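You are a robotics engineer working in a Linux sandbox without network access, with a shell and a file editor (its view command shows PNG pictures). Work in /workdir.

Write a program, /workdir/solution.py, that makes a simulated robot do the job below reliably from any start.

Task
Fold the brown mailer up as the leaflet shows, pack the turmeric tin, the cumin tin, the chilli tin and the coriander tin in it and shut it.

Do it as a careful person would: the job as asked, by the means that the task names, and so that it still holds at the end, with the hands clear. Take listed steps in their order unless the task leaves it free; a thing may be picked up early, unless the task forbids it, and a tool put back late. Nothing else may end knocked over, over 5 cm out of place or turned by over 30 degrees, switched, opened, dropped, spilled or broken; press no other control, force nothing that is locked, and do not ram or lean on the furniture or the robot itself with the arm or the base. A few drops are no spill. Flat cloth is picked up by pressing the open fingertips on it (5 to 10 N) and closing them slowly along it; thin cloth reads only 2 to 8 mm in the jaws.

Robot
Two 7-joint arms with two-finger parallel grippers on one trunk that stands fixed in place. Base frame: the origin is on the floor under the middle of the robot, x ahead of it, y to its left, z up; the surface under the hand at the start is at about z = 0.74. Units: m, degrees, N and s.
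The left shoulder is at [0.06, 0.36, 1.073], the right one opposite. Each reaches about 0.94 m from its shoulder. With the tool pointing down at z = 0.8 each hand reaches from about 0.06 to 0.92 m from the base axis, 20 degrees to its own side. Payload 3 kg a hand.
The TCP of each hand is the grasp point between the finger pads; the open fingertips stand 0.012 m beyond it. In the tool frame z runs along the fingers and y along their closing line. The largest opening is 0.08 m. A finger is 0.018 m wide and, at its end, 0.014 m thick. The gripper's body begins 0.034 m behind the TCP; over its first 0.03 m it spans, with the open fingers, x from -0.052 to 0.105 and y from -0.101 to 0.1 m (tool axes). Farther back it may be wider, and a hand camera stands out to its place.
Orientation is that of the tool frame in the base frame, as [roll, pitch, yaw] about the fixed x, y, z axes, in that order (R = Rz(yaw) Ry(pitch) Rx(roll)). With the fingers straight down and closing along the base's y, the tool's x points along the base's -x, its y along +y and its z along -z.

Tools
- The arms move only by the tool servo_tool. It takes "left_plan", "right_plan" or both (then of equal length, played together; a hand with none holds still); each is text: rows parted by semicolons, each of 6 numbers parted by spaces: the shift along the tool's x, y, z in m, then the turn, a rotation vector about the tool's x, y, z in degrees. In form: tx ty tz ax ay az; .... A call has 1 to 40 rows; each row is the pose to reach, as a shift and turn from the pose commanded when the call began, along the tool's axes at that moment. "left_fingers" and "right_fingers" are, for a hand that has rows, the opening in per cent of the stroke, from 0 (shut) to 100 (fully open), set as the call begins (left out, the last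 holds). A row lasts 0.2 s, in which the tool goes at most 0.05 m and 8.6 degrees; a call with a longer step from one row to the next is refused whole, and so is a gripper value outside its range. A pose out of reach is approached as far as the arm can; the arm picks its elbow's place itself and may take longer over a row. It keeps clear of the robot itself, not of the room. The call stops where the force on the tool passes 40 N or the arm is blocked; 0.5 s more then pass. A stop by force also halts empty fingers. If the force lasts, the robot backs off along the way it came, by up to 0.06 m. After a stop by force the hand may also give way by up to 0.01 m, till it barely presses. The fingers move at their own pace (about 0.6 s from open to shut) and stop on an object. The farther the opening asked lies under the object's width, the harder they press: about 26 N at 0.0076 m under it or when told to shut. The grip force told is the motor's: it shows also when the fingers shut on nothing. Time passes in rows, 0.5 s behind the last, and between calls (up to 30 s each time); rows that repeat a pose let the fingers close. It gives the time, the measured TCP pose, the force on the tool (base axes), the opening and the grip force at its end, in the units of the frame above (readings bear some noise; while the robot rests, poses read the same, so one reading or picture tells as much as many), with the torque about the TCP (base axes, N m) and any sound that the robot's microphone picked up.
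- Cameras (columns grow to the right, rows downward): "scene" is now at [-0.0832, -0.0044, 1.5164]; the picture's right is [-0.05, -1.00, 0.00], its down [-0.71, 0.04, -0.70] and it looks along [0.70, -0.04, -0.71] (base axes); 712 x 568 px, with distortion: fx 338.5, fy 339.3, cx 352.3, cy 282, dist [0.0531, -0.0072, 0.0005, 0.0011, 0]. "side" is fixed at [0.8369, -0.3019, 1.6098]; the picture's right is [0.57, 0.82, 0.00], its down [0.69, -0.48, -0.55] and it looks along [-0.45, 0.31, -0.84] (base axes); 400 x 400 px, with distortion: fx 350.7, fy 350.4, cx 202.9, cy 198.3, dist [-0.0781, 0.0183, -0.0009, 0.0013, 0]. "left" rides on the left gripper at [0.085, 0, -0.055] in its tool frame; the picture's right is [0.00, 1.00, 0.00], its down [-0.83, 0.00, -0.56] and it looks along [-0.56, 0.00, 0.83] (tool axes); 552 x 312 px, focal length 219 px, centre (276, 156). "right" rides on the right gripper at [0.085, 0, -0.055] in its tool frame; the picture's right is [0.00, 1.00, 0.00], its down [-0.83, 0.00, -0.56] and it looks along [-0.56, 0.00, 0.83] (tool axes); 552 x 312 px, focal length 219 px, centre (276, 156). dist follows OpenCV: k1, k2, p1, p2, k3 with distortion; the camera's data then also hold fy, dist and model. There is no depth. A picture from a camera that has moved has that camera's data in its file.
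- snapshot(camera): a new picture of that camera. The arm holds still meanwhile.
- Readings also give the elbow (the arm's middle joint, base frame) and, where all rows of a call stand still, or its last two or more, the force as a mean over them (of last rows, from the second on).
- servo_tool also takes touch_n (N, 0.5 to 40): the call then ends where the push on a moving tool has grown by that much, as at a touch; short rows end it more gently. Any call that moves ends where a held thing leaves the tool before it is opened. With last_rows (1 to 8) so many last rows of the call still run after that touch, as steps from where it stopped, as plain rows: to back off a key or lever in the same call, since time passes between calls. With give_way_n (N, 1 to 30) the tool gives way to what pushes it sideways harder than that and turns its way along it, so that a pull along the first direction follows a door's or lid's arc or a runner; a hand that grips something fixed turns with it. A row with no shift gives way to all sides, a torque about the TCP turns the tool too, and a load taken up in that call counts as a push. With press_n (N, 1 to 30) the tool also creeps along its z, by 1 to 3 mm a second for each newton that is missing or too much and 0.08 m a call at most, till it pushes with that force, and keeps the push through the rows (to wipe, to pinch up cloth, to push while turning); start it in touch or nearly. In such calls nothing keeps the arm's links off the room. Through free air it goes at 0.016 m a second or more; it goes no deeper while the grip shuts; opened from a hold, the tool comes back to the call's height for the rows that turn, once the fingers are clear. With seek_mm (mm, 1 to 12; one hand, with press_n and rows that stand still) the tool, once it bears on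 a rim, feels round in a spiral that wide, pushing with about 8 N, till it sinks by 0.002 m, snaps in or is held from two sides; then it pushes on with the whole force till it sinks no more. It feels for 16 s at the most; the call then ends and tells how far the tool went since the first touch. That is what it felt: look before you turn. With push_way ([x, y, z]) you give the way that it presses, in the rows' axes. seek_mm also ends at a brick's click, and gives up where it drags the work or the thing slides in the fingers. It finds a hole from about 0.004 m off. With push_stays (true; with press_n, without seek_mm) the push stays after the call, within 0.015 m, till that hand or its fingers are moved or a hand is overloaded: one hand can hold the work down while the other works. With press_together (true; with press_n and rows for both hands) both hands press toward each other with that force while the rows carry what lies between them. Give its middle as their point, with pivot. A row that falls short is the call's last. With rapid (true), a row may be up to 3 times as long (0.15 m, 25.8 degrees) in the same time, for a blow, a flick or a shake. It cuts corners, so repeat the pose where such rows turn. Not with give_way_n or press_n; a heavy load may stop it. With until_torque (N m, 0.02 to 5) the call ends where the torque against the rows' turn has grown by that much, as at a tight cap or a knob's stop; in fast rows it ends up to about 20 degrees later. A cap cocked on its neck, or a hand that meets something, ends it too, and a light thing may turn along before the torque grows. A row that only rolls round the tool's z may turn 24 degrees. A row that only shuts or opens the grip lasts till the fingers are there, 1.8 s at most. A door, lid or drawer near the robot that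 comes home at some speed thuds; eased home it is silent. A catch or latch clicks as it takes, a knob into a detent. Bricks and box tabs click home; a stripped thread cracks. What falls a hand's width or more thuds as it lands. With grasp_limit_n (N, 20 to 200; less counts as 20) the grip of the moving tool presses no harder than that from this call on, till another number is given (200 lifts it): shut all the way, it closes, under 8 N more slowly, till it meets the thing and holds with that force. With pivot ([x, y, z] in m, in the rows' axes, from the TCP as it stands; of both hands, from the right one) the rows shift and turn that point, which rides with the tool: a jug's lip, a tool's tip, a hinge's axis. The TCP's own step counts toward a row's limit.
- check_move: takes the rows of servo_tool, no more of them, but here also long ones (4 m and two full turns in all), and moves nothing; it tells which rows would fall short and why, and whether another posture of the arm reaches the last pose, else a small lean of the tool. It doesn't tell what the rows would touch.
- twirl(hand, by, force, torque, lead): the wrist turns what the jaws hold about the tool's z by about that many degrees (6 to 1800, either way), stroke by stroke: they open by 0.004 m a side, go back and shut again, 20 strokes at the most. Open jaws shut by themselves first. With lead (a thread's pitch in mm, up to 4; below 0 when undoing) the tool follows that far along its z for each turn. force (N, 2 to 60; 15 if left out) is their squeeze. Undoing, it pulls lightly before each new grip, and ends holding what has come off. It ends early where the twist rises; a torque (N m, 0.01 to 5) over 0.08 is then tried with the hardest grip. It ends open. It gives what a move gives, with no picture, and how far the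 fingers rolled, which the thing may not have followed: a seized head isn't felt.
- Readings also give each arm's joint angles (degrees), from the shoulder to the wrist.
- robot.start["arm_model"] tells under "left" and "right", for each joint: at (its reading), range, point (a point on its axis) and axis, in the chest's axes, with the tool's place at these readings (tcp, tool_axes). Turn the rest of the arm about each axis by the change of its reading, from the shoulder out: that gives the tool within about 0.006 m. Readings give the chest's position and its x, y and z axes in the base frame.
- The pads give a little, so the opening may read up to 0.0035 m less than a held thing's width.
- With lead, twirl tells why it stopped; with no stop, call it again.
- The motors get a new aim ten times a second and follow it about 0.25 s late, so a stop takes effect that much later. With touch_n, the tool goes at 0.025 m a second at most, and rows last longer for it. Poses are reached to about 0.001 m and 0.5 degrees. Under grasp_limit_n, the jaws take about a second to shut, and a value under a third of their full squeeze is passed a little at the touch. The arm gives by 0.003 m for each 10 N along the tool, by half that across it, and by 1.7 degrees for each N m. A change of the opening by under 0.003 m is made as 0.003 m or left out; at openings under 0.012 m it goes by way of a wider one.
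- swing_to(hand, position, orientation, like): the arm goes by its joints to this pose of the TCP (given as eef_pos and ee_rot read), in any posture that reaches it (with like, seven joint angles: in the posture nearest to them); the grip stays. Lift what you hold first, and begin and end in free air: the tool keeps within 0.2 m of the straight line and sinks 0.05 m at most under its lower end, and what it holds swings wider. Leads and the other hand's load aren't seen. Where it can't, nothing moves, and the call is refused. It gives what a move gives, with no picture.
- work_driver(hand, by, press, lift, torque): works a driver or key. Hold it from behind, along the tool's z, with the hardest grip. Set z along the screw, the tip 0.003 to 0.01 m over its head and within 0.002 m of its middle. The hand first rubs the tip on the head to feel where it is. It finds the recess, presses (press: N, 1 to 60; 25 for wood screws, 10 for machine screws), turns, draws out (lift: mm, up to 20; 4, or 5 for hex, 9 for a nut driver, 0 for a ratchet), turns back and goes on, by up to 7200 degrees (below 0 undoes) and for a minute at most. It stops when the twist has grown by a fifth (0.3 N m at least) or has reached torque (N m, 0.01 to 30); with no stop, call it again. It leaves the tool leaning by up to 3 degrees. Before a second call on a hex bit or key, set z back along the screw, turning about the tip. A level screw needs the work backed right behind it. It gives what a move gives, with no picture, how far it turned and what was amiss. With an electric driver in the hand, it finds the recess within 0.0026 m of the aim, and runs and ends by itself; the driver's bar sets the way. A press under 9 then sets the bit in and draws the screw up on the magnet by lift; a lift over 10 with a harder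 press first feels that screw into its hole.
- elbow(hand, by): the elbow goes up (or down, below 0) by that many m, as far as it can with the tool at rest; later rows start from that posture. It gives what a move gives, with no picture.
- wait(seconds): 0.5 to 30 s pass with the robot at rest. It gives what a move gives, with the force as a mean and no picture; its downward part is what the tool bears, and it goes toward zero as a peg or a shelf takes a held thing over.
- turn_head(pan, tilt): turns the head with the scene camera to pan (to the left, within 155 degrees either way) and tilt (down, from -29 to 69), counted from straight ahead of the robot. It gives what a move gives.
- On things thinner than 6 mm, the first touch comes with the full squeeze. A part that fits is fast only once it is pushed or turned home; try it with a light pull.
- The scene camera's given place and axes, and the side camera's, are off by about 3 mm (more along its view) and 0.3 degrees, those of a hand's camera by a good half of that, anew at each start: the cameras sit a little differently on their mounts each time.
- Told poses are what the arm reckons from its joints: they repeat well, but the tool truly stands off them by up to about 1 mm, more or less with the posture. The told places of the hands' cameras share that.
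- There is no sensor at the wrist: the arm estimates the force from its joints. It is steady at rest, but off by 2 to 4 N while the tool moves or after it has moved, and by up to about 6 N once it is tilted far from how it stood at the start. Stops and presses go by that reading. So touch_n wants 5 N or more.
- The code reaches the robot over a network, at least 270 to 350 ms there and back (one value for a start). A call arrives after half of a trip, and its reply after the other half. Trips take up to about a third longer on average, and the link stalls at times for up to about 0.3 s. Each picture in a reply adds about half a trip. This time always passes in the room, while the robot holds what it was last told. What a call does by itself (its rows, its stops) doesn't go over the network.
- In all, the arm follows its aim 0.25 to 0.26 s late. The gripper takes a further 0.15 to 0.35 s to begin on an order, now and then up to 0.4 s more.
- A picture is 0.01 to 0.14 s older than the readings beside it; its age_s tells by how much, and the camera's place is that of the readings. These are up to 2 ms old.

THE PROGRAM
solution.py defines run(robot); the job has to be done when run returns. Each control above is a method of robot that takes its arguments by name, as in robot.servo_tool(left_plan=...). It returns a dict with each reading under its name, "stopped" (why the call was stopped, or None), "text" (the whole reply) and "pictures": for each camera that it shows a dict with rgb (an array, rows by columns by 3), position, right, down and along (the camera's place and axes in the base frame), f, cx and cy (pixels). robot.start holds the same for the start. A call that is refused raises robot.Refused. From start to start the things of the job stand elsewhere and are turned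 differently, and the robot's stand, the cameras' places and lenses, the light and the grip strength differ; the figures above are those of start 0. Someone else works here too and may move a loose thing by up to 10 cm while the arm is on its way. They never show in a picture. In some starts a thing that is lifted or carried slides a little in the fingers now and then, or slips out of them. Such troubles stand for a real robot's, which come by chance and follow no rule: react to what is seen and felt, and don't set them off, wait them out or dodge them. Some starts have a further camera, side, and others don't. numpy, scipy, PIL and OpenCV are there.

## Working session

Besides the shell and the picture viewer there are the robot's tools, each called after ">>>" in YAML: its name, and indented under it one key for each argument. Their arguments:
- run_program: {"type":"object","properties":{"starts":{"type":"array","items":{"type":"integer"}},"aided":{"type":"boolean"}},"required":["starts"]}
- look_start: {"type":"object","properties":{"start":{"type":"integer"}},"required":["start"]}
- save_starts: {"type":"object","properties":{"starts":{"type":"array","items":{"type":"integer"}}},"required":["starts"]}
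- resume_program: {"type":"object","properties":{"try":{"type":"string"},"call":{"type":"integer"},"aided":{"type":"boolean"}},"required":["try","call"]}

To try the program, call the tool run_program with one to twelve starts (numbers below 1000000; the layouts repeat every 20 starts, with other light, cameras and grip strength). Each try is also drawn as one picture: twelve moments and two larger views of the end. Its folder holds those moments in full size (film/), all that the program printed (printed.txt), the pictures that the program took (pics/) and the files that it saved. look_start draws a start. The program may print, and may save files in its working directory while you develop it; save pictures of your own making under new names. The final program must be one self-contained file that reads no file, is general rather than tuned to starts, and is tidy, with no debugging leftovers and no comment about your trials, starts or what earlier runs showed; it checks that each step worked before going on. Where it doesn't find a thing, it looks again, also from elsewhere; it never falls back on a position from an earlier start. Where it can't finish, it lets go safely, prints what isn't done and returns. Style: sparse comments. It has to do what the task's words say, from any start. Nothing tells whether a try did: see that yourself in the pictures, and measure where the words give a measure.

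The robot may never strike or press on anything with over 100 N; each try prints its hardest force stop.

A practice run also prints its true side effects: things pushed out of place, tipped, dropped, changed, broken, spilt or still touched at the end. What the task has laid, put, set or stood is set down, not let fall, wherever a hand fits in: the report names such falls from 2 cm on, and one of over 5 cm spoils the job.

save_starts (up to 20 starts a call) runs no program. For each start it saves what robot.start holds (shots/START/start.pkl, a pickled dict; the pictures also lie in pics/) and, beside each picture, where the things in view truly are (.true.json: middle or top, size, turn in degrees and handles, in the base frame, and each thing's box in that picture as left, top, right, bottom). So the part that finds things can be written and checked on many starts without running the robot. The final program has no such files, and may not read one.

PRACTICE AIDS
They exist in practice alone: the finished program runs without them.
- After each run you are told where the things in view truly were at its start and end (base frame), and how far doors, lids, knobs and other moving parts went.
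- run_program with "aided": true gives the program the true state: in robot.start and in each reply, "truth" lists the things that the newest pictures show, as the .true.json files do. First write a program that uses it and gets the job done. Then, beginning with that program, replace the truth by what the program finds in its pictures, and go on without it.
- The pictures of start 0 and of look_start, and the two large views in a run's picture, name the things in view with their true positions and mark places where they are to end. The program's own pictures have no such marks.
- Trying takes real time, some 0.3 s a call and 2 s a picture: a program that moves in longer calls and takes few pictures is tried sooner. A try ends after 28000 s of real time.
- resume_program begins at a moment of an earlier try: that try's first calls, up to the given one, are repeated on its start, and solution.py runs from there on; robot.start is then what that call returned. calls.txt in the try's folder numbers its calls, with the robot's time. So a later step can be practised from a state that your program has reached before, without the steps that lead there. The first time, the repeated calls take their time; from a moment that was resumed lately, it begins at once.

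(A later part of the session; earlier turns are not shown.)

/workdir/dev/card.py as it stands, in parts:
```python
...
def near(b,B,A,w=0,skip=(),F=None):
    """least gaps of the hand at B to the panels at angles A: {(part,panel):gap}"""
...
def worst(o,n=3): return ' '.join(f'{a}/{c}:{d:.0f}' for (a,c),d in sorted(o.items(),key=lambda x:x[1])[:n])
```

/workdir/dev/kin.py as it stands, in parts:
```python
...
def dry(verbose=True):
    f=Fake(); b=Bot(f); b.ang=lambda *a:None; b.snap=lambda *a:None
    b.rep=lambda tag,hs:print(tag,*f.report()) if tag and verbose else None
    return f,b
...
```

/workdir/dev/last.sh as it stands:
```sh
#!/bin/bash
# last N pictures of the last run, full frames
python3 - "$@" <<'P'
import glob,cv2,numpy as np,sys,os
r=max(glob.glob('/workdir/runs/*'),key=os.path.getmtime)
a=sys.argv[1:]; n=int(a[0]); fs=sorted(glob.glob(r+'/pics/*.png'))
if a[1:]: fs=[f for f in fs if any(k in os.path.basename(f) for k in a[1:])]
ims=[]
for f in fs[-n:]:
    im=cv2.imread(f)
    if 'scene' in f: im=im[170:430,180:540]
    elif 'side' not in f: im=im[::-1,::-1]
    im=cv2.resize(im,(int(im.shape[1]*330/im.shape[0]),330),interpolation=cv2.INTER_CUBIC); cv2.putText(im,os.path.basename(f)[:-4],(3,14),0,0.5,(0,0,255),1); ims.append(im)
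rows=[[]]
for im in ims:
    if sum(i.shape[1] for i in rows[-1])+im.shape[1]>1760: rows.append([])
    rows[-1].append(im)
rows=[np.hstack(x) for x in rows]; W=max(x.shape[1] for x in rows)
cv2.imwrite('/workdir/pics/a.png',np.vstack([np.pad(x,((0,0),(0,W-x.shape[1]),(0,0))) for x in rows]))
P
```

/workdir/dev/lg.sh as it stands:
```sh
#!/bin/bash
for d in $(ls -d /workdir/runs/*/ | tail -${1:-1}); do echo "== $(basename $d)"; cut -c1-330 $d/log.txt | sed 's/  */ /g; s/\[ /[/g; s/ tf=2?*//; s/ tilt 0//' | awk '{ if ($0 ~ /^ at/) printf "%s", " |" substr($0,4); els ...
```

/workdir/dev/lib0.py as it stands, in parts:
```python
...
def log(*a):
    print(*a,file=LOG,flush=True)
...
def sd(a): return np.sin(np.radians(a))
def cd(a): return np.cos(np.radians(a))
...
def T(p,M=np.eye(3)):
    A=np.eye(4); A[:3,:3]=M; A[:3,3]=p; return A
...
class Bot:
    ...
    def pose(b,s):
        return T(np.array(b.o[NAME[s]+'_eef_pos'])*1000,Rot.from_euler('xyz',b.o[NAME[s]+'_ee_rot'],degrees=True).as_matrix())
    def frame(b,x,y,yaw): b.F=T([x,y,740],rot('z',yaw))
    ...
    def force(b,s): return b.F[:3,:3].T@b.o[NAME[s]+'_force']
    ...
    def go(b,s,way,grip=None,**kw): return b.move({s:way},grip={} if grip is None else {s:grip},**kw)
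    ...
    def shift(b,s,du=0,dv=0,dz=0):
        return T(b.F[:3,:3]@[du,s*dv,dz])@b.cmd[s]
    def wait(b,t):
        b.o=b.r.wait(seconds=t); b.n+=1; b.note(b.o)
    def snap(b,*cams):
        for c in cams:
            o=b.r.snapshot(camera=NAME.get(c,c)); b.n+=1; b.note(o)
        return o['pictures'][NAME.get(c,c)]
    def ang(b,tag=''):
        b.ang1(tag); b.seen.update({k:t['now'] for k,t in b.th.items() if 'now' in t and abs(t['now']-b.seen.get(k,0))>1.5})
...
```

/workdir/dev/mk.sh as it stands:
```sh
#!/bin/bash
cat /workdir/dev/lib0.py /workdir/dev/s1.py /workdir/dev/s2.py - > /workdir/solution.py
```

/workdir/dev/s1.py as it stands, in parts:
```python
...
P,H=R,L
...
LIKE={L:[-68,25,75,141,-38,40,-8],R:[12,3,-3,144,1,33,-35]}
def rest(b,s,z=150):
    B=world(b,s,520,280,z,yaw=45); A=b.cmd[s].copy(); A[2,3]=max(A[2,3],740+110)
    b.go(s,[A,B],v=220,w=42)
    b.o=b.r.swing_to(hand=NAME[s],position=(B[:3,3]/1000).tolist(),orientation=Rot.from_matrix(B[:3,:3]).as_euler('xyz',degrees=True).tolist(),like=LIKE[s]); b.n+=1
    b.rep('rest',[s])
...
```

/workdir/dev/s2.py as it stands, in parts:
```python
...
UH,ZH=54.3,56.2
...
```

```bash
cd /workdir
cat >> dev/s2.py <<'E'
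def pin_box(b,s,depth=7):
    def at(z): return b.at(s,-10,97,z-1.75,out=35,yaw=90)
    b.go(s,[b.at(s,-10,190,120,out=35,yaw=90),at(66)],grip=50,v=150)
    b.go(s,at(61),v=10); b.go(s,at(57.7-depth),v=4,tag='pinned')
def steer(b,s,lam,tau,d=24,v=-15,w=0):
    a=lam+tau
    return b.at(s,UH-104.5*sd(lam)-d*sd(a)+1.3*cd(a),v,ZH+104.5*cd(lam)+d*cd(a)+1.3*sd(a),back=np.interp(a,[90,150],[0,-12]),yaw=90,tip=(0,14))
E
cd dev; cat > d2.py <<'E'
from card import *
exec(open('s1.py').read()); exec(open('s2.py').read())
LIKE[L]=LIKE[R]
f,b=dry(); b.frame(500,0,0); rest(b,L); rest(b,R)
pin_box(b,R)
for v in(-15,):
  b.go(L,[b.at(L,0,200,225,yaw=80),T([0,0,30])@steer(b,L,0,58,v=v)],tag='x')
  for lam,tau in((0,58),(0,80),(0,100),(15,105),(30,108),(45,112),(60,112),(68,110),(74,104)):
    B=steer(b,L,lam,tau,v=v); b.go(L,B,tag=str(lam))
    A=dict(fw=90,bw=90,lid=lam,tf=tau,llw=90,rlw=88,low=90,row=90,lwt=90,rwt=90,liw=90,riw=90,lfe=90,rfe=90,lbe=90,rbe=90)
    print('    ',worst(near(b,B,A)),'|',worst(near(b,b.cmd[R]@T([0,0,-7]),A,w=50,skip=('row','rwt','riw','rfe','rbe'))))
E
python3 d2.py 2>&1 | cut -c1-200
```

```text
rest arms (212, 'knob', 'bulge') stand 355 joint (30, 4, 'l') table (195, 'body') wall 93
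rest arms (286, 'bulge', 'bulge') stand 355 joint (30, 4, 'r') table (195, 'body') wall 79
pinned arms (253, 'bulge', 'bulge') stand 253 joint (28, 4, 'r') table (40, 'cam') wall 81
x arms (13, 'box', 'bulge') stand 356 joint (31, 4, 'l') table (210, 'body') wall 112
0 arms (24, 'l7', 'bulge') stand 352 joint (57, 4, 'l') table (220, 'body') wall 112
     f-/tf:-8 f+/tf:-4 f+/lid:22 | box/rlw:6 f+/fw:7 f-/rlw:16
0 arms (22, 'l7', 'bulge') stand 344 joint (56, 4, 'l') table (212, 'body') wall 112
     f-/tf:-5 f+/tf:-3 f+/lid:22 | box/rlw:6 f+/fw:7 f-/rlw:16
0 arms (19, 'l7', 'bulge') stand 334 joint (55, 4, 'l') table (200, 'body') wall 112
     f+/tf:-1 f-/tf:2 f+/lid:22 | box/rlw:6 f+/fw:7 f-/rlw:16
15 arms (19, 'l7', 'bulge') stand 300 joint (48, 4, 'l') table (181, 'body') wall 112
     f+/tf:-1 f-/tf:5 f+/lid:21 | box/rlw:5 f+/fw:7 f-/rlw:12
30 arms (30, 'l7', 'bulge') stand 267 joint (43, 4, 'l') table (158, 'body') wall 112
     f+/tf:-1 f-/tf:8 f+/lid:18 | box/rlw:6 f+/fw:7 box/lid:8
45 arms (43, 'l7', 'bulge') stand 238 joint (40, 4, 'l') table (133, 'body') wall 112
     f+/tf:-1 f-/tf:11 f+/lid:11 | box/lid:6 f+/fw:7 box/rlw:8
60 arms (48, 'box', 'box') stand 215 joint (40, 4, 'l') table (109, 'body') wall 112
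     f+/tf:-1 f+/lid:4 f-/tf:12 | f+/fw:7 f+/rlw:9 f-/rlw:10
68 arms (48, 'box', 'box') stand 205 joint (40, 4, 'l') table (96, 'body') wall 112
     f+/tf:-1 f+/lid:2 f+/fw:12 | f+/fw:7 f+/rlw:9 f-/rlw:10
74 arms (47, 'box', 'body') stand 197 joint (40, 4, 'l') table (85, 'body') wall 112
     f+/tf:-1 f+/lid:2 f+/fw:3 | f+/fw:7 f+/rlw:10 f-/rlw:10
```

```bash
cd /workdir; python3 - <<'E'
s=open('dev/s2.py').read()
i=s.index('def steer')
s=s[:i]+'''def steer(b,s,lam,tau,d=24,v=-15,w=80):
    a=lam+tau
    return b.at(s,UH-104.5*sd(lam)-d*sd(a)+1.3*cd(a),v,ZH+104.5*cd(lam)+d*cd(a)+1.3*sd(a),back=np.interp(a,[90,150],[0,-8]),out=12,yaw=90,tip=(9,-w/2))
'''
open('dev/s2.py','w').write(s)
E
cd dev; sed -i 's/worst(near(b,B,A))/worst(near(b,B,A,w=80),4)/' d2.py; python3 d2.py 2>&1 | cut -c1-200 | tail -19; cd ..
dev/mk.sh <<'E'
def main(b):
    b.frame(505,1.7,3.1)
    LIKE[L]=LIKE[R]
    b.snap('scene','side'); b.ang('start')
    pin_box(b,R); b.ang()
    s=L
    B=steer(b,s,0,58)
    b.go(s,[b.at(s,0,200,225,yaw=80),T([0,0,35])@B,T([0,0,14])@B],grip=80)
    for seg in(((0,70),(0,85),(0,100)),((5,103),(15,105)),((22,107),(30,108)),((38,110),(45,112)),((52,112),(58,112)),((63,112),(68,110)),((71,108),(74,104))):
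        b.go(s,[steer(b,s,*x) for x in seg],v=30,tag=str(seg[-1])); b.ang()
        if seg[-1][0] in(0,45,58,74): b.snap(s,'side')
    b.wait(10); b.ang()
    b.go(s,b.shift(s,du=-3),v=5,tag='ease'); b.ang()
    b.go(s,b.shift(s,du=-5),v=5,tag='ease'); b.ang()
    b.go(s,b.shift(s,du=-8,dz=5),v=5,tag='off'); b.ang(); b.snap(s,'side')
E
```

```text
x arms (48, 'box', 'bulge') stand 356 joint (31, 4, 'l') table (210, 'body') wall 112
0 arms (52, 'bulge', 'fore2') stand 395 joint (62, 4, 'l') table (214, 'cam') wall 112
     f-/tf:-4 f-/lid:22 body/tf:29 cam/tf:52 | box/rlw:6 f+/fw:7 f-/rlw:16
0 arms (50, 'bulge', 'fore2') stand 387 joint (61, 4, 'l') table (205, 'cam') wall 112
     f-/tf:-2 f-/lid:22 body/tf:38 cam/lid:45 | box/rlw:6 f+/fw:7 f-/rlw:16
0 arms (50, 'bulge', 'fore2') stand 380 joint (60, 4, 'l') table (198, 'cam') wall 112
     f-/tf:-0 f-/lid:22 cam/lid:37 cam/tf:38 | box/rlw:6 f+/fw:7 f-/rlw:16
15 arms (47, 'l7', 'bulge') stand 350 joint (53, 4, 'l') table (188, 'cam') wall 112
     f-/tf:-0 f-/lid:20 cam/lid:31 cam/tf:31 | box/rlw:5 f+/fw:7 f-/rlw:12
30 arms (43, 'l7', 'bulge') stand 320 joint (48, 4, 'l') table (171, 'body') wall 112
     f-/tf:-0 f-/lid:17 body/tf:26 body/lid:26 | box/rlw:6 f+/fw:7 box/lid:8
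45 arms (46, 'l7', 'bulge') stand 293 joint (45, 4, 'l') table (148, 'body') wall 112
     f-/tf:-1 f-/lid:11 body/tf:21 body/lid:21 | box/lid:6 f+/fw:7 box/rlw:8
60 arms (37, 'box', 'box') stand 272 joint (43, 4, 'l') table (124, 'body') wall 112
     f-/tf:-1 f-/lid:5 body/tf:19 body/lid:19 | f+/fw:7 f+/rlw:9 f-/rlw:10
68 arms (31, 'box', 'box') stand 262 joint (43, 4, 'l') table (111, 'body') wall 112
     f-/tf:-1 f-/lid:3 f-/fw:13 f+/lid:16 | f+/fw:7 f+/rlw:9 f-/rlw:10
74 arms (28, 'box', 'box') stand 254 joint (42, 6, 'l') table (101, 'body') wall 112
     f-/tf:-1 f-/lid:3 f-/fw:3 f+/lid:8 | f+/fw:7 f+/rlw:10 f-/rlw:10
```

>>> resume_program:
  try: "058_start8"
  call: 462
  aided: true

```text
start 8: the program ran to its end; ended at 910 s after 20 calls; force stops 1, the hardest at 43 N; side effects: kit right side is still touched; kit flap is still touched; picture: runs/059_start8/film.png
truly, at the start (base frame, m): brown mailer middle [0.36, -0.059, 0.741], turned -74.0 degrees; turmeric tin middle [0.498, 0.28, 0.753], turned 157.0 degrees; brown mailer inside top [0.363, -0.058, 0.743], turned -74.0 degrees; cumin tin middle [0.472, 0.191, 0.753], turned 104.0 degrees; chilli tin middle [0.506, -0.215, 0.753], turned -12.0 degrees; coriander tin middle [0.645, -0.335, 0.753], turned -128.0 degrees; brown mailer left lid wing middle [0.488, 0.083, 0.741], turned to 0.0 degrees (shut 90.0, open 0.0); brown mailer left back ear middle [0.406, 0.072, 0.741], turned to 0.0 degrees (shut 90.0, open 0.0); brown mailer tuck flap middle [0.589, 0.005, 0.741], turned to -0.0 degrees (shut 90.0, open 0.0); brown mailer right inner wall middle [0.409, -0.235, 0.741], turned to 0.0 degrees (shut 90.0, open 0.0); leaflet middle [0.735, -0.014, 0.887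], turned -89.0 degrees; brown mailer lid middle [0.515, -0.016, 0.741], turned to -0.0 degrees (shut 90.0, open 0.0); brown mailer left inner wall middle [0.311, 0.116, 0.741], turned to 0.0 degrees (shut 90.0, open 0.0); brown mailer right wall top middle [0.401, -0.205, 0.741], turned to 0.0 degrees (shut 90.0, open 0.0); brown mailer left wall top middle [0.319, 0.087, 0.741], turned to 0.0 degrees (shut 90.0, open 0.0); brown mailer right back ear middle [0.467, -0.147, 0.741], turned to 0.0 degrees (shut 90.0, open 0.0)
truly, at the end (base frame, m): brown mailer middle [0.509, 0.002, 0.741], turned -88.0 degrees; turmeric tin middle [0.532, 0.033, 0.756], turned -114.0 degrees; brown mailer inside top [0.513, 0.003, 0.743], turned -88.0 degrees; cumin tin middle [0.484, 0.031, 0.756], turned 137.0 degrees; chilli tin middle [0.534, -0.027, 0.756], turned -32.0 degrees; coriander tin middle [0.487, -0.029, 0.756], turned -140.0 degrees; brown mailer right wall top middle [0.512, -0.088, 0.796], turned to 90.9 degrees (shut 90.0, open 0.0); brown mailer tuck flap middle [0.501, 0.002, 0.889], turned to 78.6 degrees (shut 90.0, open 0.0); brown mailer right outer wall middle [0.512, -0.091, 0.769], turned to 89.5 degrees (shut 90.0, open 0.0); brown mailer right inner wall middle [0.512, -0.084, 0.769], turned to 88.3 degrees (shut 90.0, open 0.0); brown mailer right front ear middle [0.481, -0.089, 0.768], turned to 89.5 degrees (shut 90.0, open 0.0); brown mailer right lid wing middle [0.528, -0.08, 0.839], turned to 88.2 degrees (shut 90.0, open 0.0); brown mailer lid middle [0.544, 0.004, 0.845], turned to 22.1 degrees (shut 90.0, open 0.0); brown mailer right back ear middle [0.542, -0.087, 0.768], turned to 89.5 degrees (shut 90.0, open 0.0); brown mailer left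 lid wing middle [0.523, 0.08, 0.839], turned to 103.4 degrees (shut 90.0, open 0.0); brown mailer front wall middle [0.455, 0.0, 0.769], turned to 89.5 degrees (shut 90.0, open 0.0)
truly, parts that move: brown mailer left lid wing turns from 90 (shut) to 0 (open) degrees: 0 at the start, 0 to 172 on the way, 103.4 at the end; brown mailer left back ear turns from 90 (shut) to 0 (open) degrees: 0 at the start, 0 to 0 on the way, 0 at the end; brown mailer tuck flap turns from 90 (shut) to 0 (open) degrees: -0 at the start, -0 to 112.2 on the way, 78.6 at the end; brown mailer right inner wall turns from 90 (shut) to 0 (open) degrees: 0 at the start, 0 to 88.3 on the way, 88.3 at the end; brown mailer lid turns from 90 (shut) to 0 (open) degrees: -0 at the start, -0.7 to 28.7 on the way, 22.1 at the end; brown mailer left inner wall turns from 90 (shut) to 0 (open) degrees: 0 at the start, 0 to 87.4 on the way, 87.4 at the end; brown mailer right wall top turns from 90 (shut) to 0 (open) degrees: 0 at the start, 0 to 91 on the way, 90.9 at the end; brown mailer left wall top turns from 90 (shut) to 0 (open) degrees: 0 at the start, 0 to 91.8 on the way, 91.8 at the end
```

```bash
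cd /workdir; dev/lg.sh; dev/last.sh 10
```

```text
== 059_start8

 start at [0 0 1] yaw 0 lfe=90 liw=87 llw=104 low=90 lwt=92 riw=88 rlw=88 row=90 rwt=91 tf=58
[5] pinned t=890 r F[-3 -1 16] w50.2  | [0 0 1] yaw 0 bw=90 fw=90
[7] (0, 100) t=896 l F[-1 3 3] w80.1  | [0 0 1] yaw 0 tf=96
[10] (15, 105) t=899 l F[-1 1 5] w80.1  | [0 0 1] yaw 0 lid=11 tf=102
[11] (30, 108) t=901 l F[-2 3 4] w80.1  | [0 0 1] yaw 0 lid=26 tf=106
[12] (45, 112) t=904 l F[-1 -1 3] w80.1  | [0 0 1] yaw 0 lid=29 tf=112
[15] (58, 112) t=906 l F[-9 7 25] w80.1 ERR[-0. -0. 12.8] 1.7  | [0 0 1] yaw 0 bw=85 lid=26 tf=80
[18] (68, 110) t=909 l F[-1 3 6] w80.1 ERR[4.6 0.2 29. ] 3.3 stopped in row 3 (left hand): the force on the tool passed its limit a 
 !! []
HALT
```

View /workdir/pics/a.png

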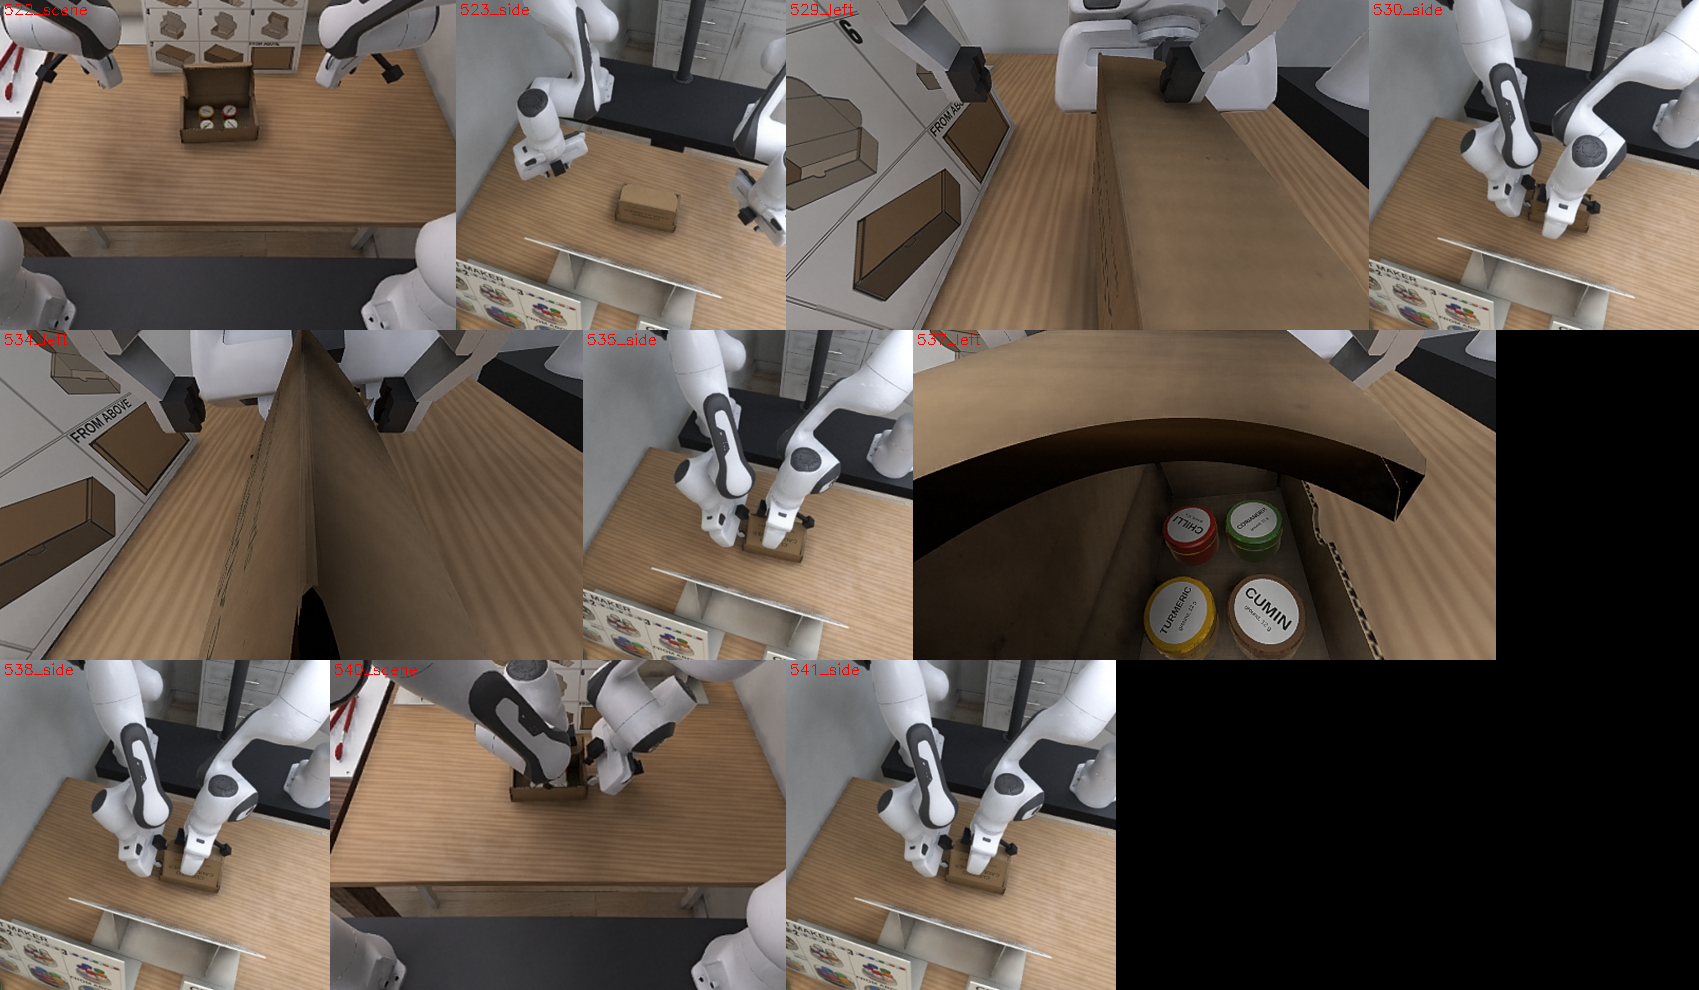

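```bash
cd /workdir; dev/mk.sh <<'E'
def main(b):
    b.frame(505,1.7,3.1)
    LIKE[L]=LIKE[R]
    b.snap('side'); b.ang('start')
    s=L
    def at(a,r=90): return b.at(s,UH-r*sd(a)+1.3*cd(a),0,ZH+r*cd(a)+1.3*sd(a),back=np.interp(a,[0,40],[10,0]),out=12,yaw=90,tip=(9,14))
    b.go(s,[b.at(s,20,200,225,yaw=80),T([0,0,60])@at(-15),at(-8)],grip=0,tag='zero')
    for a in range(10,81,10):
        b.go(s,[at(a-5),at(a)],v=30,hold=3); log(a,b.force(s),(b.pose(s)-b.cmd[s])[:3,3]); b.ang()
        if a in(30,60,80): b.snap(s,R)
    b.wait(20)
    for a in range(70,19,-10):
        b.go(s,[at(a+5),at(a)],v=30,hold=3); log(a,b.force(s)); b.ang()
    b.go(s,b.shift(s,dz=80)); b.snap('side')
E
```

```text
(no output)
```

>>> resume_program:
  try: "059_start8"
  call: 467
  aided: true

```text
start 8: the program ran to its end; ended at 953 s after 25 calls; force stops 0; side effects: kit right side is still touched; kit right roll is still touched; picture: runs/060_start8/film.png
truly, at the start (base frame, m): brown mailer middle [0.36, -0.059, 0.741], turned -74.0 degrees; turmeric tin middle [0.498, 0.28, 0.753], turned 157.0 degrees; brown mailer inside top [0.363, -0.058, 0.743], turned -74.0 degrees; cumin tin middle [0.472, 0.191, 0.753], turned 104.0 degrees; chilli tin middle [0.506, -0.215, 0.753], turned -12.0 degrees; coriander tin middle [0.645, -0.335, 0.753], turned -128.0 degrees; brown mailer left lid wing middle [0.488, 0.083, 0.741], turned to 0.0 degrees (shut 90.0, open 0.0); brown mailer left back ear middle [0.406, 0.072, 0.741], turned to 0.0 degrees (shut 90.0, open 0.0); brown mailer tuck flap middle [0.589, 0.005, 0.741], turned to -0.0 degrees (shut 90.0, open 0.0); brown mailer right inner wall middle [0.409, -0.235, 0.741], turned to 0.0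 degrees (shut 90.0, open 0.0); leaflet middle [0.735, -0.014, 0.887], turned -89.0 degrees; brown mailer lid middle [0.515, -0.016, 0.741], turned to -0.0 degrees (shut 90.0, open 0.0); brown mailer left inner wall middle [0.311, 0.116, 0.741], turned to 0.0 degrees (shut 90.0, open 0.0); brown mailer right wall top middle [0.401, -0.205, 0.741], turned to 0.0 degrees (shut 90.0, open 0.0); brown mailer left wall top middle [0.319, 0.087, 0.741], turned to 0.0 degrees (shut 90.0, open 0.0); brown mailer right back ear middle [0.467, -0.147, 0.741], turned to 0.0 degrees (shut 90.0, open 0.0)
truly, at the end (base frame, m): brown mailer middle [0.506, 0.002, 0.741], turned -88.0 degrees; brown mailer inside top [0.51, 0.002, 0.743], turned -88.0 degrees; cumin tin middle [0.483, 0.031, 0.756], turned 137.0 degrees; coriander tin middle [0.485, -0.029, 0.756], turned -140.0 degrees; brown mailer right wall top middle [0.51, -0.088, 0.796], turned to 90.9 degrees (shut 90.0, open 0.0); brown mailer right lid wing middle [0.51, -0.081, 0.816], turned to 88.2 degrees (shut 90.0, open 0.0); brown mailer right outer wall middle [0.51, -0.092, 0.769], turned to 89.5 degrees (shut 90.0, open 0.0); brown mailer right inner wall middle [0.51, -0.085, 0.769], turned to 88.3 degrees (shut 90.0, open 0.0); brown mailer lid middle [0.52, 0.002, 0.831], turned to 48.5 degrees (shut 90.0, open 0.0); brown mailer front wall middle [0.452, -0.001, 0.769], turned to 89.5 degrees (shut 90.0, open 0.0); brown mailer tuck flap middle [0.457, 0.0, 0.858], turned to 57.6 degrees (shut 90.0, open 0.0); brown mailer back wall middle [0.56, 0.004, 0.769], turned to 90.7 degrees (shut 90.0, open 0.0); brown mailer left inner wall middle [0.503, 0.088, 0.769], turned to 87.4 degrees (shut 90.0, open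 0.0); brown mailer left wall top middle [0.503, 0.092, 0.796], turned to 91.8 degrees (shut 90.0, open 0.0); brown mailer left outer wall middle [0.503, 0.095, 0.769], turned to 89.5 degrees (shut 90.0, open 0.0); leaflet middle [0.752, -0.013, 0.887], turned -90.0 degrees
truly, parts that move: brown mailer left lid wing turns from 90 (shut) to 0 (open) degrees: 0 at the start, 0 to 103.6 on the way, 103.3 at the end; brown mailer left back ear turns from 90 (shut) to 0 (open) degrees: 0 at the start, 0 to 0 on the way, 0 at the end; brown mailer tuck flap turns from 90 (shut) to 0 (open) degrees: -0 at the start, -0 to 82.6 on the way, 57.6 at the end; brown mailer right inner wall turns from 90 (shut) to 0 (open) degrees: 0 at the start, 0 to 88.3 on the way, 88.3 at the end; brown mailer lid turns from 90 (shut) to 0 (open) degrees: -0 at the start, -2.1 to 79.7 on the way, 48.5 at the end; brown mailer left inner wall turns from 90 (shut) to 0 (open) degrees: 0 at the start, 0 to 87.4 on the way, 87.4 at the end; brown mailer right wall top turns from 90 (shut) to 0 (open) degrees: 0 at the start, 0 to 91 on the way, 90.9 at the end; brown mailer left wall top turns from 90 (shut) to 0 (open) degrees: 0 at the start, 0 to 91.8 on the way, 91.8 at the end
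```

```bash
cd /workdir; dev/lg.sh; dev/last.sh 7
```

```text
== 060_start8

 start at [0 0 1] yaw 0 bw=90 fw=90 llw=104 rfe=90 riw=88 rlw=88 row=90 rwt=91 tf=58
[2] zero t=895 l F[-2 6 26] w0.0 ERR[4.3 -0.6 14.3] 0.6 
10 [-4.4 4.8 23. ] [2.2 -0.4 11.7] | [0 0 1] yaw 0 lid=14 tf=73
20 [-8.1 4.8 19.5] [0.1 -0.6 8.7] | [0 0 1] yaw 0 bw=88 lid=28 tf=69
30 [-7.5 5. 12.9] [-1. -0.2 5.3] | [0 0 1] yaw 0 lid=40 tf=63
40 [-6.1 3.1 6.6] [-0.6 -0.3 3.5] | [1 0 1] yaw -1 lwt=92 lid=49 tf=60
50 [-2.2 2.3 4.2] [-0.2 -0.9 1.3] | [1 0 1] yaw -1 bw=90 lid=56 tf=58
60 [-2.3 0.8 1.6] [0.2 -1. 0.6] | [1 0 1] yaw -1 lid=63
70 [-2.2 0.1 1.7] [0.7 -0.4 0.8] | [1 0 1] yaw -1 bw=91 lid=71
80 [-0.3 2. 0.6] [0.8 -0.1 1. ] | [1 0 1] yaw -1 lid=80
70 [-0.7 1.9 0.3] | [1 0 1] yaw -1 lid=71
60 [-2.2 0. 1.2] | [1 0 1] yaw -1 lid=63
50 [-0.5 1.4 0.3] | [1 0 1] yaw -1 lid=55
40 [-1.4 0.9 0.1] | [1 0 1] yaw -1 lid=48
30 [-1.7 1.4 -0.4] | [1 0 1] yaw -1 
20 [-1.3 2.3 -1. ] | [1 0 1] yaw -1 
```

```bash
cd /workdir
cat >> dev/s2.py <<'E'
def vee(b,s,lam,tau=112,w=43.5,v=-15):
    back=np.interp(lam,[0,50,72],[25,0,-12]); q=lam+back
    e=-(w*cd(q+tau)+1.3*(1-cd(tau)))/sd(tau)*-1 if False else None
    h=np.array([-cd(back),sd(back)]); n=np.array([cd(lam+tau),sd(lam+tau)]); l=np.array([-sd(lam),cd(lam)])
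    P0=np.array([UH,ZH])+1.3*np.array([cd(lam),sd(lam)]); C=np.array([UH,ZH])+104.5*l
    r=(1.3-(P0+w*h-C)@n)/(l@n); P=P0+r*l
    return b.at(s,P[0],v,P[1],back=back,out=8,yaw=90,tip=(9,w/2))
def lid_press(b,s,lam,r=82,w=43.5,v=-15):
    return b.at(s,UH-r*sd(lam)+1.3*cd(lam),v,ZH+r*cd(lam)+1.3*sd(lam),back=-5,out=8,yaw=90,tip=(9,w/2))
E
cd dev; cat > d2.py <<'E'
from card import *
exec(open('s1.py').read()); exec(open('s2.py').read())
LIKE[L]=LIKE[R]
f,b=dry(); b.frame(500,0,0); rest(b,L); rest(b,R)
pin_box(b,R)
b.go(L,[b.at(L,0,200,225,yaw=80),T([3,0,50])@vee(b,L,0)],tag='x')
for lam,tau,B in [(0,58,T([3,0,50])@vee(b,L,0)),(0,58,T([3,0,35])@vee(b,L,0))]+[(a,112,vee(b,L,a)) for a in(0,15,30,45,60,68,72)]+[(a,t,lid_press(b,L,a)) for a,t in((73,101),(80,96),(90,91))]:
    b.go(L,B,tag=str(lam))
    A=dict(fw=90,bw=90,lid=lam,tf=tau,llw=90,rlw=88,low=90,row=90,lwt=90,rwt=90,liw=90,riw=90,lfe=90,rfe=90,lbe=90,rbe=90)
    print('    ',worst(near(b,B,A,w=43.5),5))
E
python3 d2.py 2>&1 | cut -c1-150 | tail -25
```

```text
x arms (47, 'body', 'bulge') stand 356 joint (31, 4, 'l') table (193, 'body') wall 112
0 arms (47, 'body', 'bulge') stand 420 joint (69, 2, 'l') table (193, 'body') wall 112
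     f-/tf:10 f+/tf:16 f+/lid:16 f-/lid:48 body/tf:55
0 arms (50, 'body', 'bulge') stand 410 joint (68, 2, 'l') table (178, 'body') wall 112
     f-/tf:-3 f+/lid:4 f+/tf:4 f-/lid:39 body/tf:41
0 arms (40, 'bulge', 'fore2') stand 387 joint (65, 2, 'l') table (143, 'body') wall 112
     f+/lid:0 f-/tf:1 f+/tf:13 body/lid:14 body/tf:14
15 arms (29, 'bulge', 'fore2') stand 353 joint (66, 4, 'l') table (146, 'body') wall 112
     f-/tf:0 f+/lid:1 body/lid:13 body/tf:13 cam/lid:15
30 arms (33, 'bulge', 'fore2') stand 320 joint (57, 4, 'l') table (148, 'body') wall 112
     f+/lid:1 f-/tf:1 body/lid:13 body/tf:13 f-/lid:15
45 arms (35, 'l7', 'bulge') stand 288 joint (50, 4, 'l') table (145, 'body') wall 112
     f-/tf:-1 f+/lid:1 f-/lid:10 body/lid:15 body/tf:15
60 arms (30, 'box', 'box') stand 258 joint (44, 4, 'l') table (124, 'body') wall 112
     f-/tf:-1 f+/lid:0 f-/lid:5 body/tf:18 body/lid:18
68 arms (28, 'box', 'box') stand 244 joint (42, 4, 'l') table (108, 'body') wall 112
     f-/tf:-0 f+/lid:0 f-/lid:3 f-/fw:14 body/tf:21
72 arms (28, 'box', 'box') stand 237 joint (41, 4, 'l') table (99, 'body') wall 112
     f-/tf:-1 f+/lid:0 f-/lid:2 f-/fw:8 body/tf:22
73 arms (38, 'box', 'box') stand 234 joint (40, 4, 'l') table (118, 'body') wall 112
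     f+/lid:1 f-/tf:18 f-/lid:20 f+/tf:21 f-/fw:24
80 arms (37, 'box', 'box') stand 226 joint (40, 4, 'l') table (109, 'body') wall 112
     f+/lid:1 f-/tf:18 f-/fw:18 f-/lid:19 f+/tf:22
90 arms (36, 'box', 'box') stand 218 joint (40, 4, 'l') table (94, 'body') wall 112
     f+/lid:0 f-/fw:16 f-/lid:19 f-/tf:19 f+/tf:22
```

```bash
cd /workdir; dev/mk.sh <<'E'
def main(b):
    b.frame(505,1.7,3.1)
    LIKE[L]=LIKE[R]
    b.snap('side'); b.ang('start')
    s=L; B=vee(b,s,0)
    b.go(s,[b.at(s,0,200,235,yaw=80),T([5,0,75])@B,T([4,0,48])@B],grip=43.5,tag='zero')
    b.go(s,[T([3,0,25])@B,B],v=30,tag='v'); b.ang(); b.snap(s)
    for a in(15,30,45,55,60,65,72):
        b.go(s,[vee(b,s,a-x) for x in((10,5,0) if a<50 else (2.5,0))],v=30,tag=str(a)); b.ang()
        if a in(30,60,72): b.snap(s)
    b.go(s,[lid_press(b,s,73,70),lid_press(b,s,75)],v=20,tag='off'); b.ang()
    for a in(82,87,90,92):
        b.go(s,lid_press(b,s,a),v=15,hold=3,tag=str(a)); b.ang()
    b.wait(20); b.snap(s)
    b.go(s,b.shift(s,dz=20),v=15); b.ang('up'); b.go(s,b.shift(s,dz=60)); b.go(R,b.shift(R,dv=30,dz=50)); rest(b,L); rest(b,R); b.snap('scene','side',L); b.ang('clear')
    b.wait(30); b.wait(30); b.ang('later')
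E
```

```text
(no output)
```

>>> resume_program:
  try: "059_start8"
  call: 467
  aided: true

```text
start 8: the program ran to its end; ended at 1021 s after 34 calls; force stops 0; side effects: none; picture: runs/061_start8/film.png
truly, at the start (base frame, m): brown mailer middle [0.36, -0.059, 0.741], turned -74.0 degrees; turmeric tin middle [0.498, 0.28, 0.753], turned 157.0 degrees; brown mailer inside top [0.363, -0.058, 0.743], turned -74.0 degrees; cumin tin middle [0.472, 0.191, 0.753], turned 104.0 degrees; chilli tin middle [0.506, -0.215, 0.753], turned -12.0 degrees; coriander tin middle [0.645, -0.335, 0.753], turned -128.0 degrees; brown mailer left lid wing middle [0.488, 0.083, 0.741], turned to 0.0 degrees (shut 90.0, open 0.0); brown mailer left back ear middle [0.406, 0.072, 0.741], turned to 0.0 degrees (shut 90.0, open 0.0); brown mailer tuck flap middle [0.589, 0.005, 0.741], turned to -0.0 degrees (shut 90.0, open 0.0); brown mailer right inner wall middle [0.409, -0.235, 0.741], turned to 0.0 degrees (shut 90.0, open 0.0); leaflet middle [0.735, -0.014, 0.887], turned -89.0 degrees; brown mailer lid middle [0.515, -0.016, 0.741], turned to -0.0 degrees (shut 90.0, open 0.0); brown mailer left inner wall middle [0.311, 0.116, 0.741], turned to 0.0 degrees (shut 90.0, open 0.0); brown mailer right wall top middle [0.401, -0.205, 0.741], turned to 0.0 degrees (shut 90.0, open 0.0); brown mailer left wall top middle [0.319, 0.087, 0.741], turned to 0.0 degrees (shut 90.0, open 0.0); brown mailer right back ear middle [0.467, -0.147, 0.741], turned to 0.0 degrees (shut 90.0, open 0.0)
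truly, at the end (base frame, m): brown mailer left wall top middle [0.491, 0.091, 0.796], turned to 91.8 degrees (shut 90.0, open 0.0); brown mailer right wall top middle [0.501, -0.089, 0.796], turned to 90.9 degrees (shut 90.0, open 0.0); brown mailer left outer wall middle [0.491, 0.095, 0.769], turned to 89.5 degrees (shut 90.0, open 0.0); brown mailer right outer wall middle [0.501, -0.092, 0.769], turned to 89.5 degrees (shut 90.0, open 0.0); brown mailer left inner wall middle [0.492, 0.088, 0.769], turned to 87.4 degrees (shut 90.0, open 0.0); brown mailer right inner wall middle [0.501, -0.085, 0.769], turned to 88.3 degrees (shut 90.0, open 0.0); brown mailer right lid wing middle [0.501, -0.081, 0.775], turned to 88.8 degrees (shut 90.0, open 0.0); brown mailer left lid wing middle [0.492, 0.079, 0.775], turned to 103.3 degrees (shut 90.0, open 0.0); brown mailer lid middle [0.497, 0.001, 0.795], turned to 91.1 degrees (shut 90.0, open 0.0); brown mailer back wall middle [0.549, 0.004, 0.769], turned to 91.1 degrees (shut 90.0, open 0.0); brown mailer tuck flap middle [0.445, -0.001, 0.768], turned to 88.4 degrees (shut 90.0, open 0.0); brown mailer front wall middle [0.442, -0.002, 0.769], turned to 89.3 degrees (shut 90.0, open 0.0); leaflet middle [0.752, -0.013, 0.887], turned -90.0 degrees; tongs middle [0.694, 0.566, 0.775], turned -180.0 degrees; leaflet middle [0.882, -0.275, 0.885], turned 90.0 degrees; leaflet middle [0.882, 0.265, 0.885], turned 90.0 degrees
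truly, parts that move: brown mailer left lid wing turns from 90 (shut) to 0 (open) degrees: 0 at the start, 0 to 103.5 on the way, 103.3 at the end; brown mailer left back ear turns from 90 (shut) to 0 (open) degrees: 0 at the start, 0 to 0 on the way, 0 at the end; brown mailer tuck flap turns from 90 (shut) to 0 (open) degrees: -0 at the start, -0 to 112.6 on the way, 88.4 at the end; brown mailer right inner wall turns from 90 (shut) to 0 (open) degrees: 0 at the start, 0 to 88.3 on the way, 88.3 at the end; brown mailer lid turns from 90 (shut) to 0 (open) degrees: -0 at the start, -0.7 to 91.1 on the way, 91.1 at the end; brown mailer left inner wall turns from 90 (shut) to 0 (open) degrees: 0 at the start, 0 to 87.4 on the way, 87.4 at the end; brown mailer right wall top turns from 90 (shut) to 0 (open) degrees: 0 at the start, 0 to 91 on the way, 90.9 at the end; brown mailer left wall top turns from 90 (shut) to 0 (open) degrees: 0 at the start, 0 to 91.8 on the way, 91.8 at the end
```

```bash
cd /workdir; dev/lg.sh; dev/last.sh 8
```

```text
== 061_start8

 start at [0 0 1] yaw 0 bw=90 fw=90 llw=104 rfe=90 riw=88 rlw=88 row=90 rwt=91 tf=58
[2] zero t=894 l F[-2 2 0] w43.2 
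[3] v t=897 l F[-2 2 2] w43.4  | [0 0 1] yaw 0 tf=111
[5] 15 t=900 l F[-2 1 2] w43.2  | [0 0 1] yaw 0 lwt=92 lid=12
[6] 30 t=902 l F[0 2 6] w43.9  | [0 0 1] yaw 0 lid=24
[8] 45 t=904 l F[-2 1 7] w43.9  | [0 0 1] yaw 0 lid=39
[9] 55 t=906 l F[-4 3 8] w43.7  | [0 0 1] yaw 0 lid=50
[10] 60 t=907 l F[-4 2 7] w43.9  | [0 0 1] yaw 0 lid=55
[12] 65 t=909 l F[-4 2 5] w44.2  | [0 0 1] yaw 0 lid=61
[13] 72 t=910 l F[-6 2 6] w43.9  | [0 0 1] yaw 0 lid=69 tf=109
[15] off t=913 l F[-2 0 1] w43.2 ERR[12. 0.2 -0.2] 0.4 stopped in row 4 (left hand): the held thing left the tool; the comman 
[16] off t=915 l F[0 3 1] w43.2  | [-9 0 1] yaw 0 lid=71 tf=102
[17] 82 t=917 l F[-1 1 1] w42.9  | [-9 0 1] yaw 0 lid=80 tf=98
[18] 87 t=919 l F[-1 2 3] w42.9  | [-9 0 1] yaw 0 lid=85 tf=94
[19] 90 t=921 l F[0 3 1] w43.2  | [-9 0 1] yaw 0 lid=88 tf=91
[20] 92 t=923 l F[0 0 2] w43.2  | [-9 0 1] yaw 0 lid=91 tf=89
 up at [-9 0 1] yaw 0 bw=91 fw=89 llw=103 lwt=92 lid=91 rfe=90? riw=88 rlw=89 row=90 rwt=91 tf=88
[27] rest t=953 l F[-1 0 -1] w43.2 
[29] rest t=957 r F[2 0 0] w50.2 
 clear at [-9 0 1] yaw 0 bw=91 fw=89 liw=87 llw=103 low=90 lwt=92 lid=91 rfe=90? riw=88 rlw=89 row=90 rwt=91 tf=88
 later at [-9 0 1] yaw 0 bw=91 fw=89 liw=87 llw=103 low=90 lwt=92 lid=91 rfe=90? riw=88 rlw=89 row=90 rwt=91 tf=88
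```

View /workdir/pics/a.png

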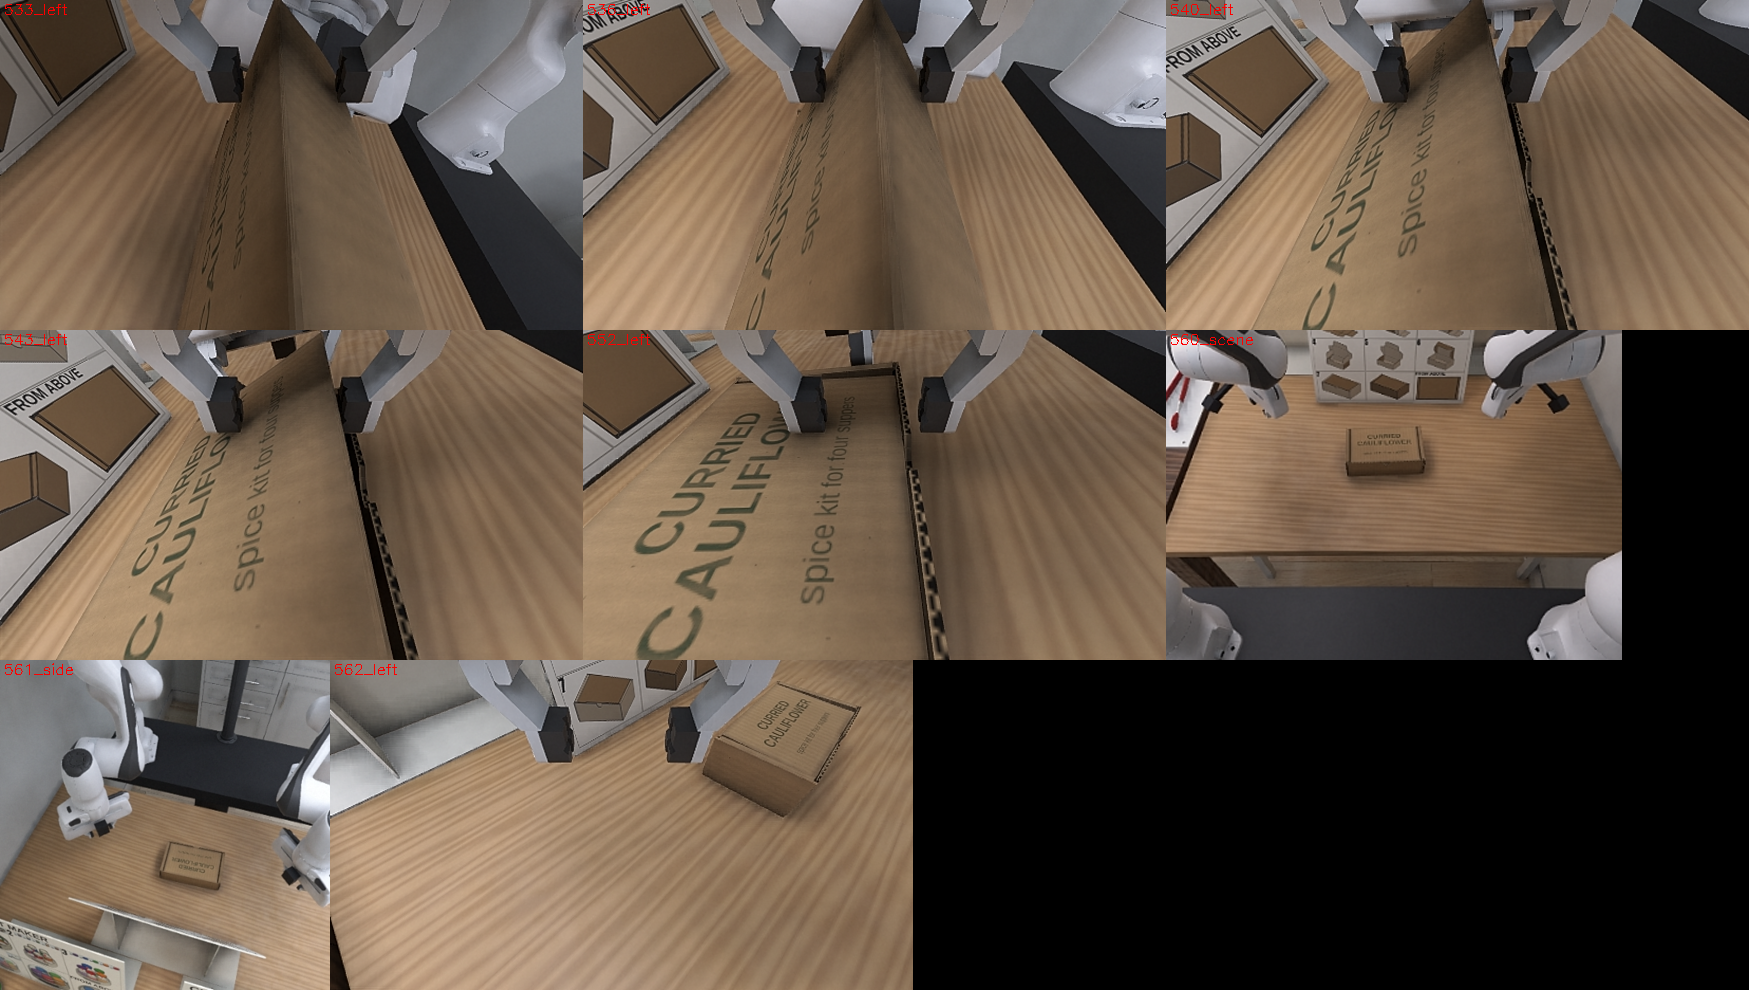

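```bash
cd /workdir; cp runs/061_start8/solution.py dev/exp061.py
cat dev/util.py; ls shots; ls shots/3 shots/3/pics; python3 - <<'E'
import cv2,numpy as np,glob
ims=[]
for k in range(20):
    im=cv2.imread(glob.glob(f'/workdir/shots/{k}/pics/*scene.png')[0])[170:450,130:580]
    cv2.putText(im,str(k),(5,20),0,.7,(0,0,255),2); ims.append(cv2.resize(im,None,fx=.85,fy=.85,interpolation=cv2.INTER_AREA))
cv2.imwrite('/workdir/pics/a.png',np.vstack([np.hstack(ims[i:i+5]) for i in range(0,20,5)]))
E
```

```text
import json,cv2,numpy as np
def load(path):
    p=json.load(open(path.replace('.png','.json')))
    p={k:(np.array(v) if isinstance(v,list) else v) for k,v in p.items()}
    p['rgb']=cv2.imread(path)[:,:,::-1].copy()
    return p
def project(p,P):
    d=np.asarray(P)-p['position']
    z=d@p['along']; x=d@p['right']/z; y=d@p['down']/z
    if 'dist' in p:
        k1,k2,p1,p2,k3=p['dist']; r=x*x+y*y; g=1+r*(k1+r*(k2+r*k3))
        x,y=x*g+2*p1*x*y+p2*(r+2*x*x),y*g+p1*(r+2*y*y)+2*p2*x*y
    return np.stack([p['cx']+p['f']*x,p['cy']+p.get('fy',p['f'])*y],-1)
import glob
def truth(s):
    th={}
    for f in sorted(glob.glob(f'/workdir/shots/{s}/pics/*.true.json')):
        d=json.load(open(f))
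        for t in (d if isinstance(d,list) else d['things']):
            if t['name']=='leaflet':
                if abs(t['yaw']+90)<40: th['L']=t
            else: th[t['name']]=t
    return th
def ortho(p,xr,yr,z=0.74,s=1000):
    X,Y=np.meshgrid(np.arange(xr[1],xr[0],-1/s),np.arange(yr[1],yr[0],-1/s),indexing='ij')
    q=project(p,np.stack([X,Y,X*0+z],-1)).astype(np.float32)
    return cv2.remap(np.ascontiguousarray(p['rgb'][:,:,::-1]),q[...,0],q[...,1],cv2.INTER_LINEAR)
0
1
10
11
12
13
14
15
16
17
18
19
2
3
4
5
6
7
8
9
shots/3:
pics
start.pkl

shots/3/pics:
000_left.json
000_left.png
000_left.true.json
000_right.json
000_right.png
000_right.true.json
000_scene.json
000_scene.png
000_scene.true.json
000_side.json
000_side.png
000_side.true.json
```

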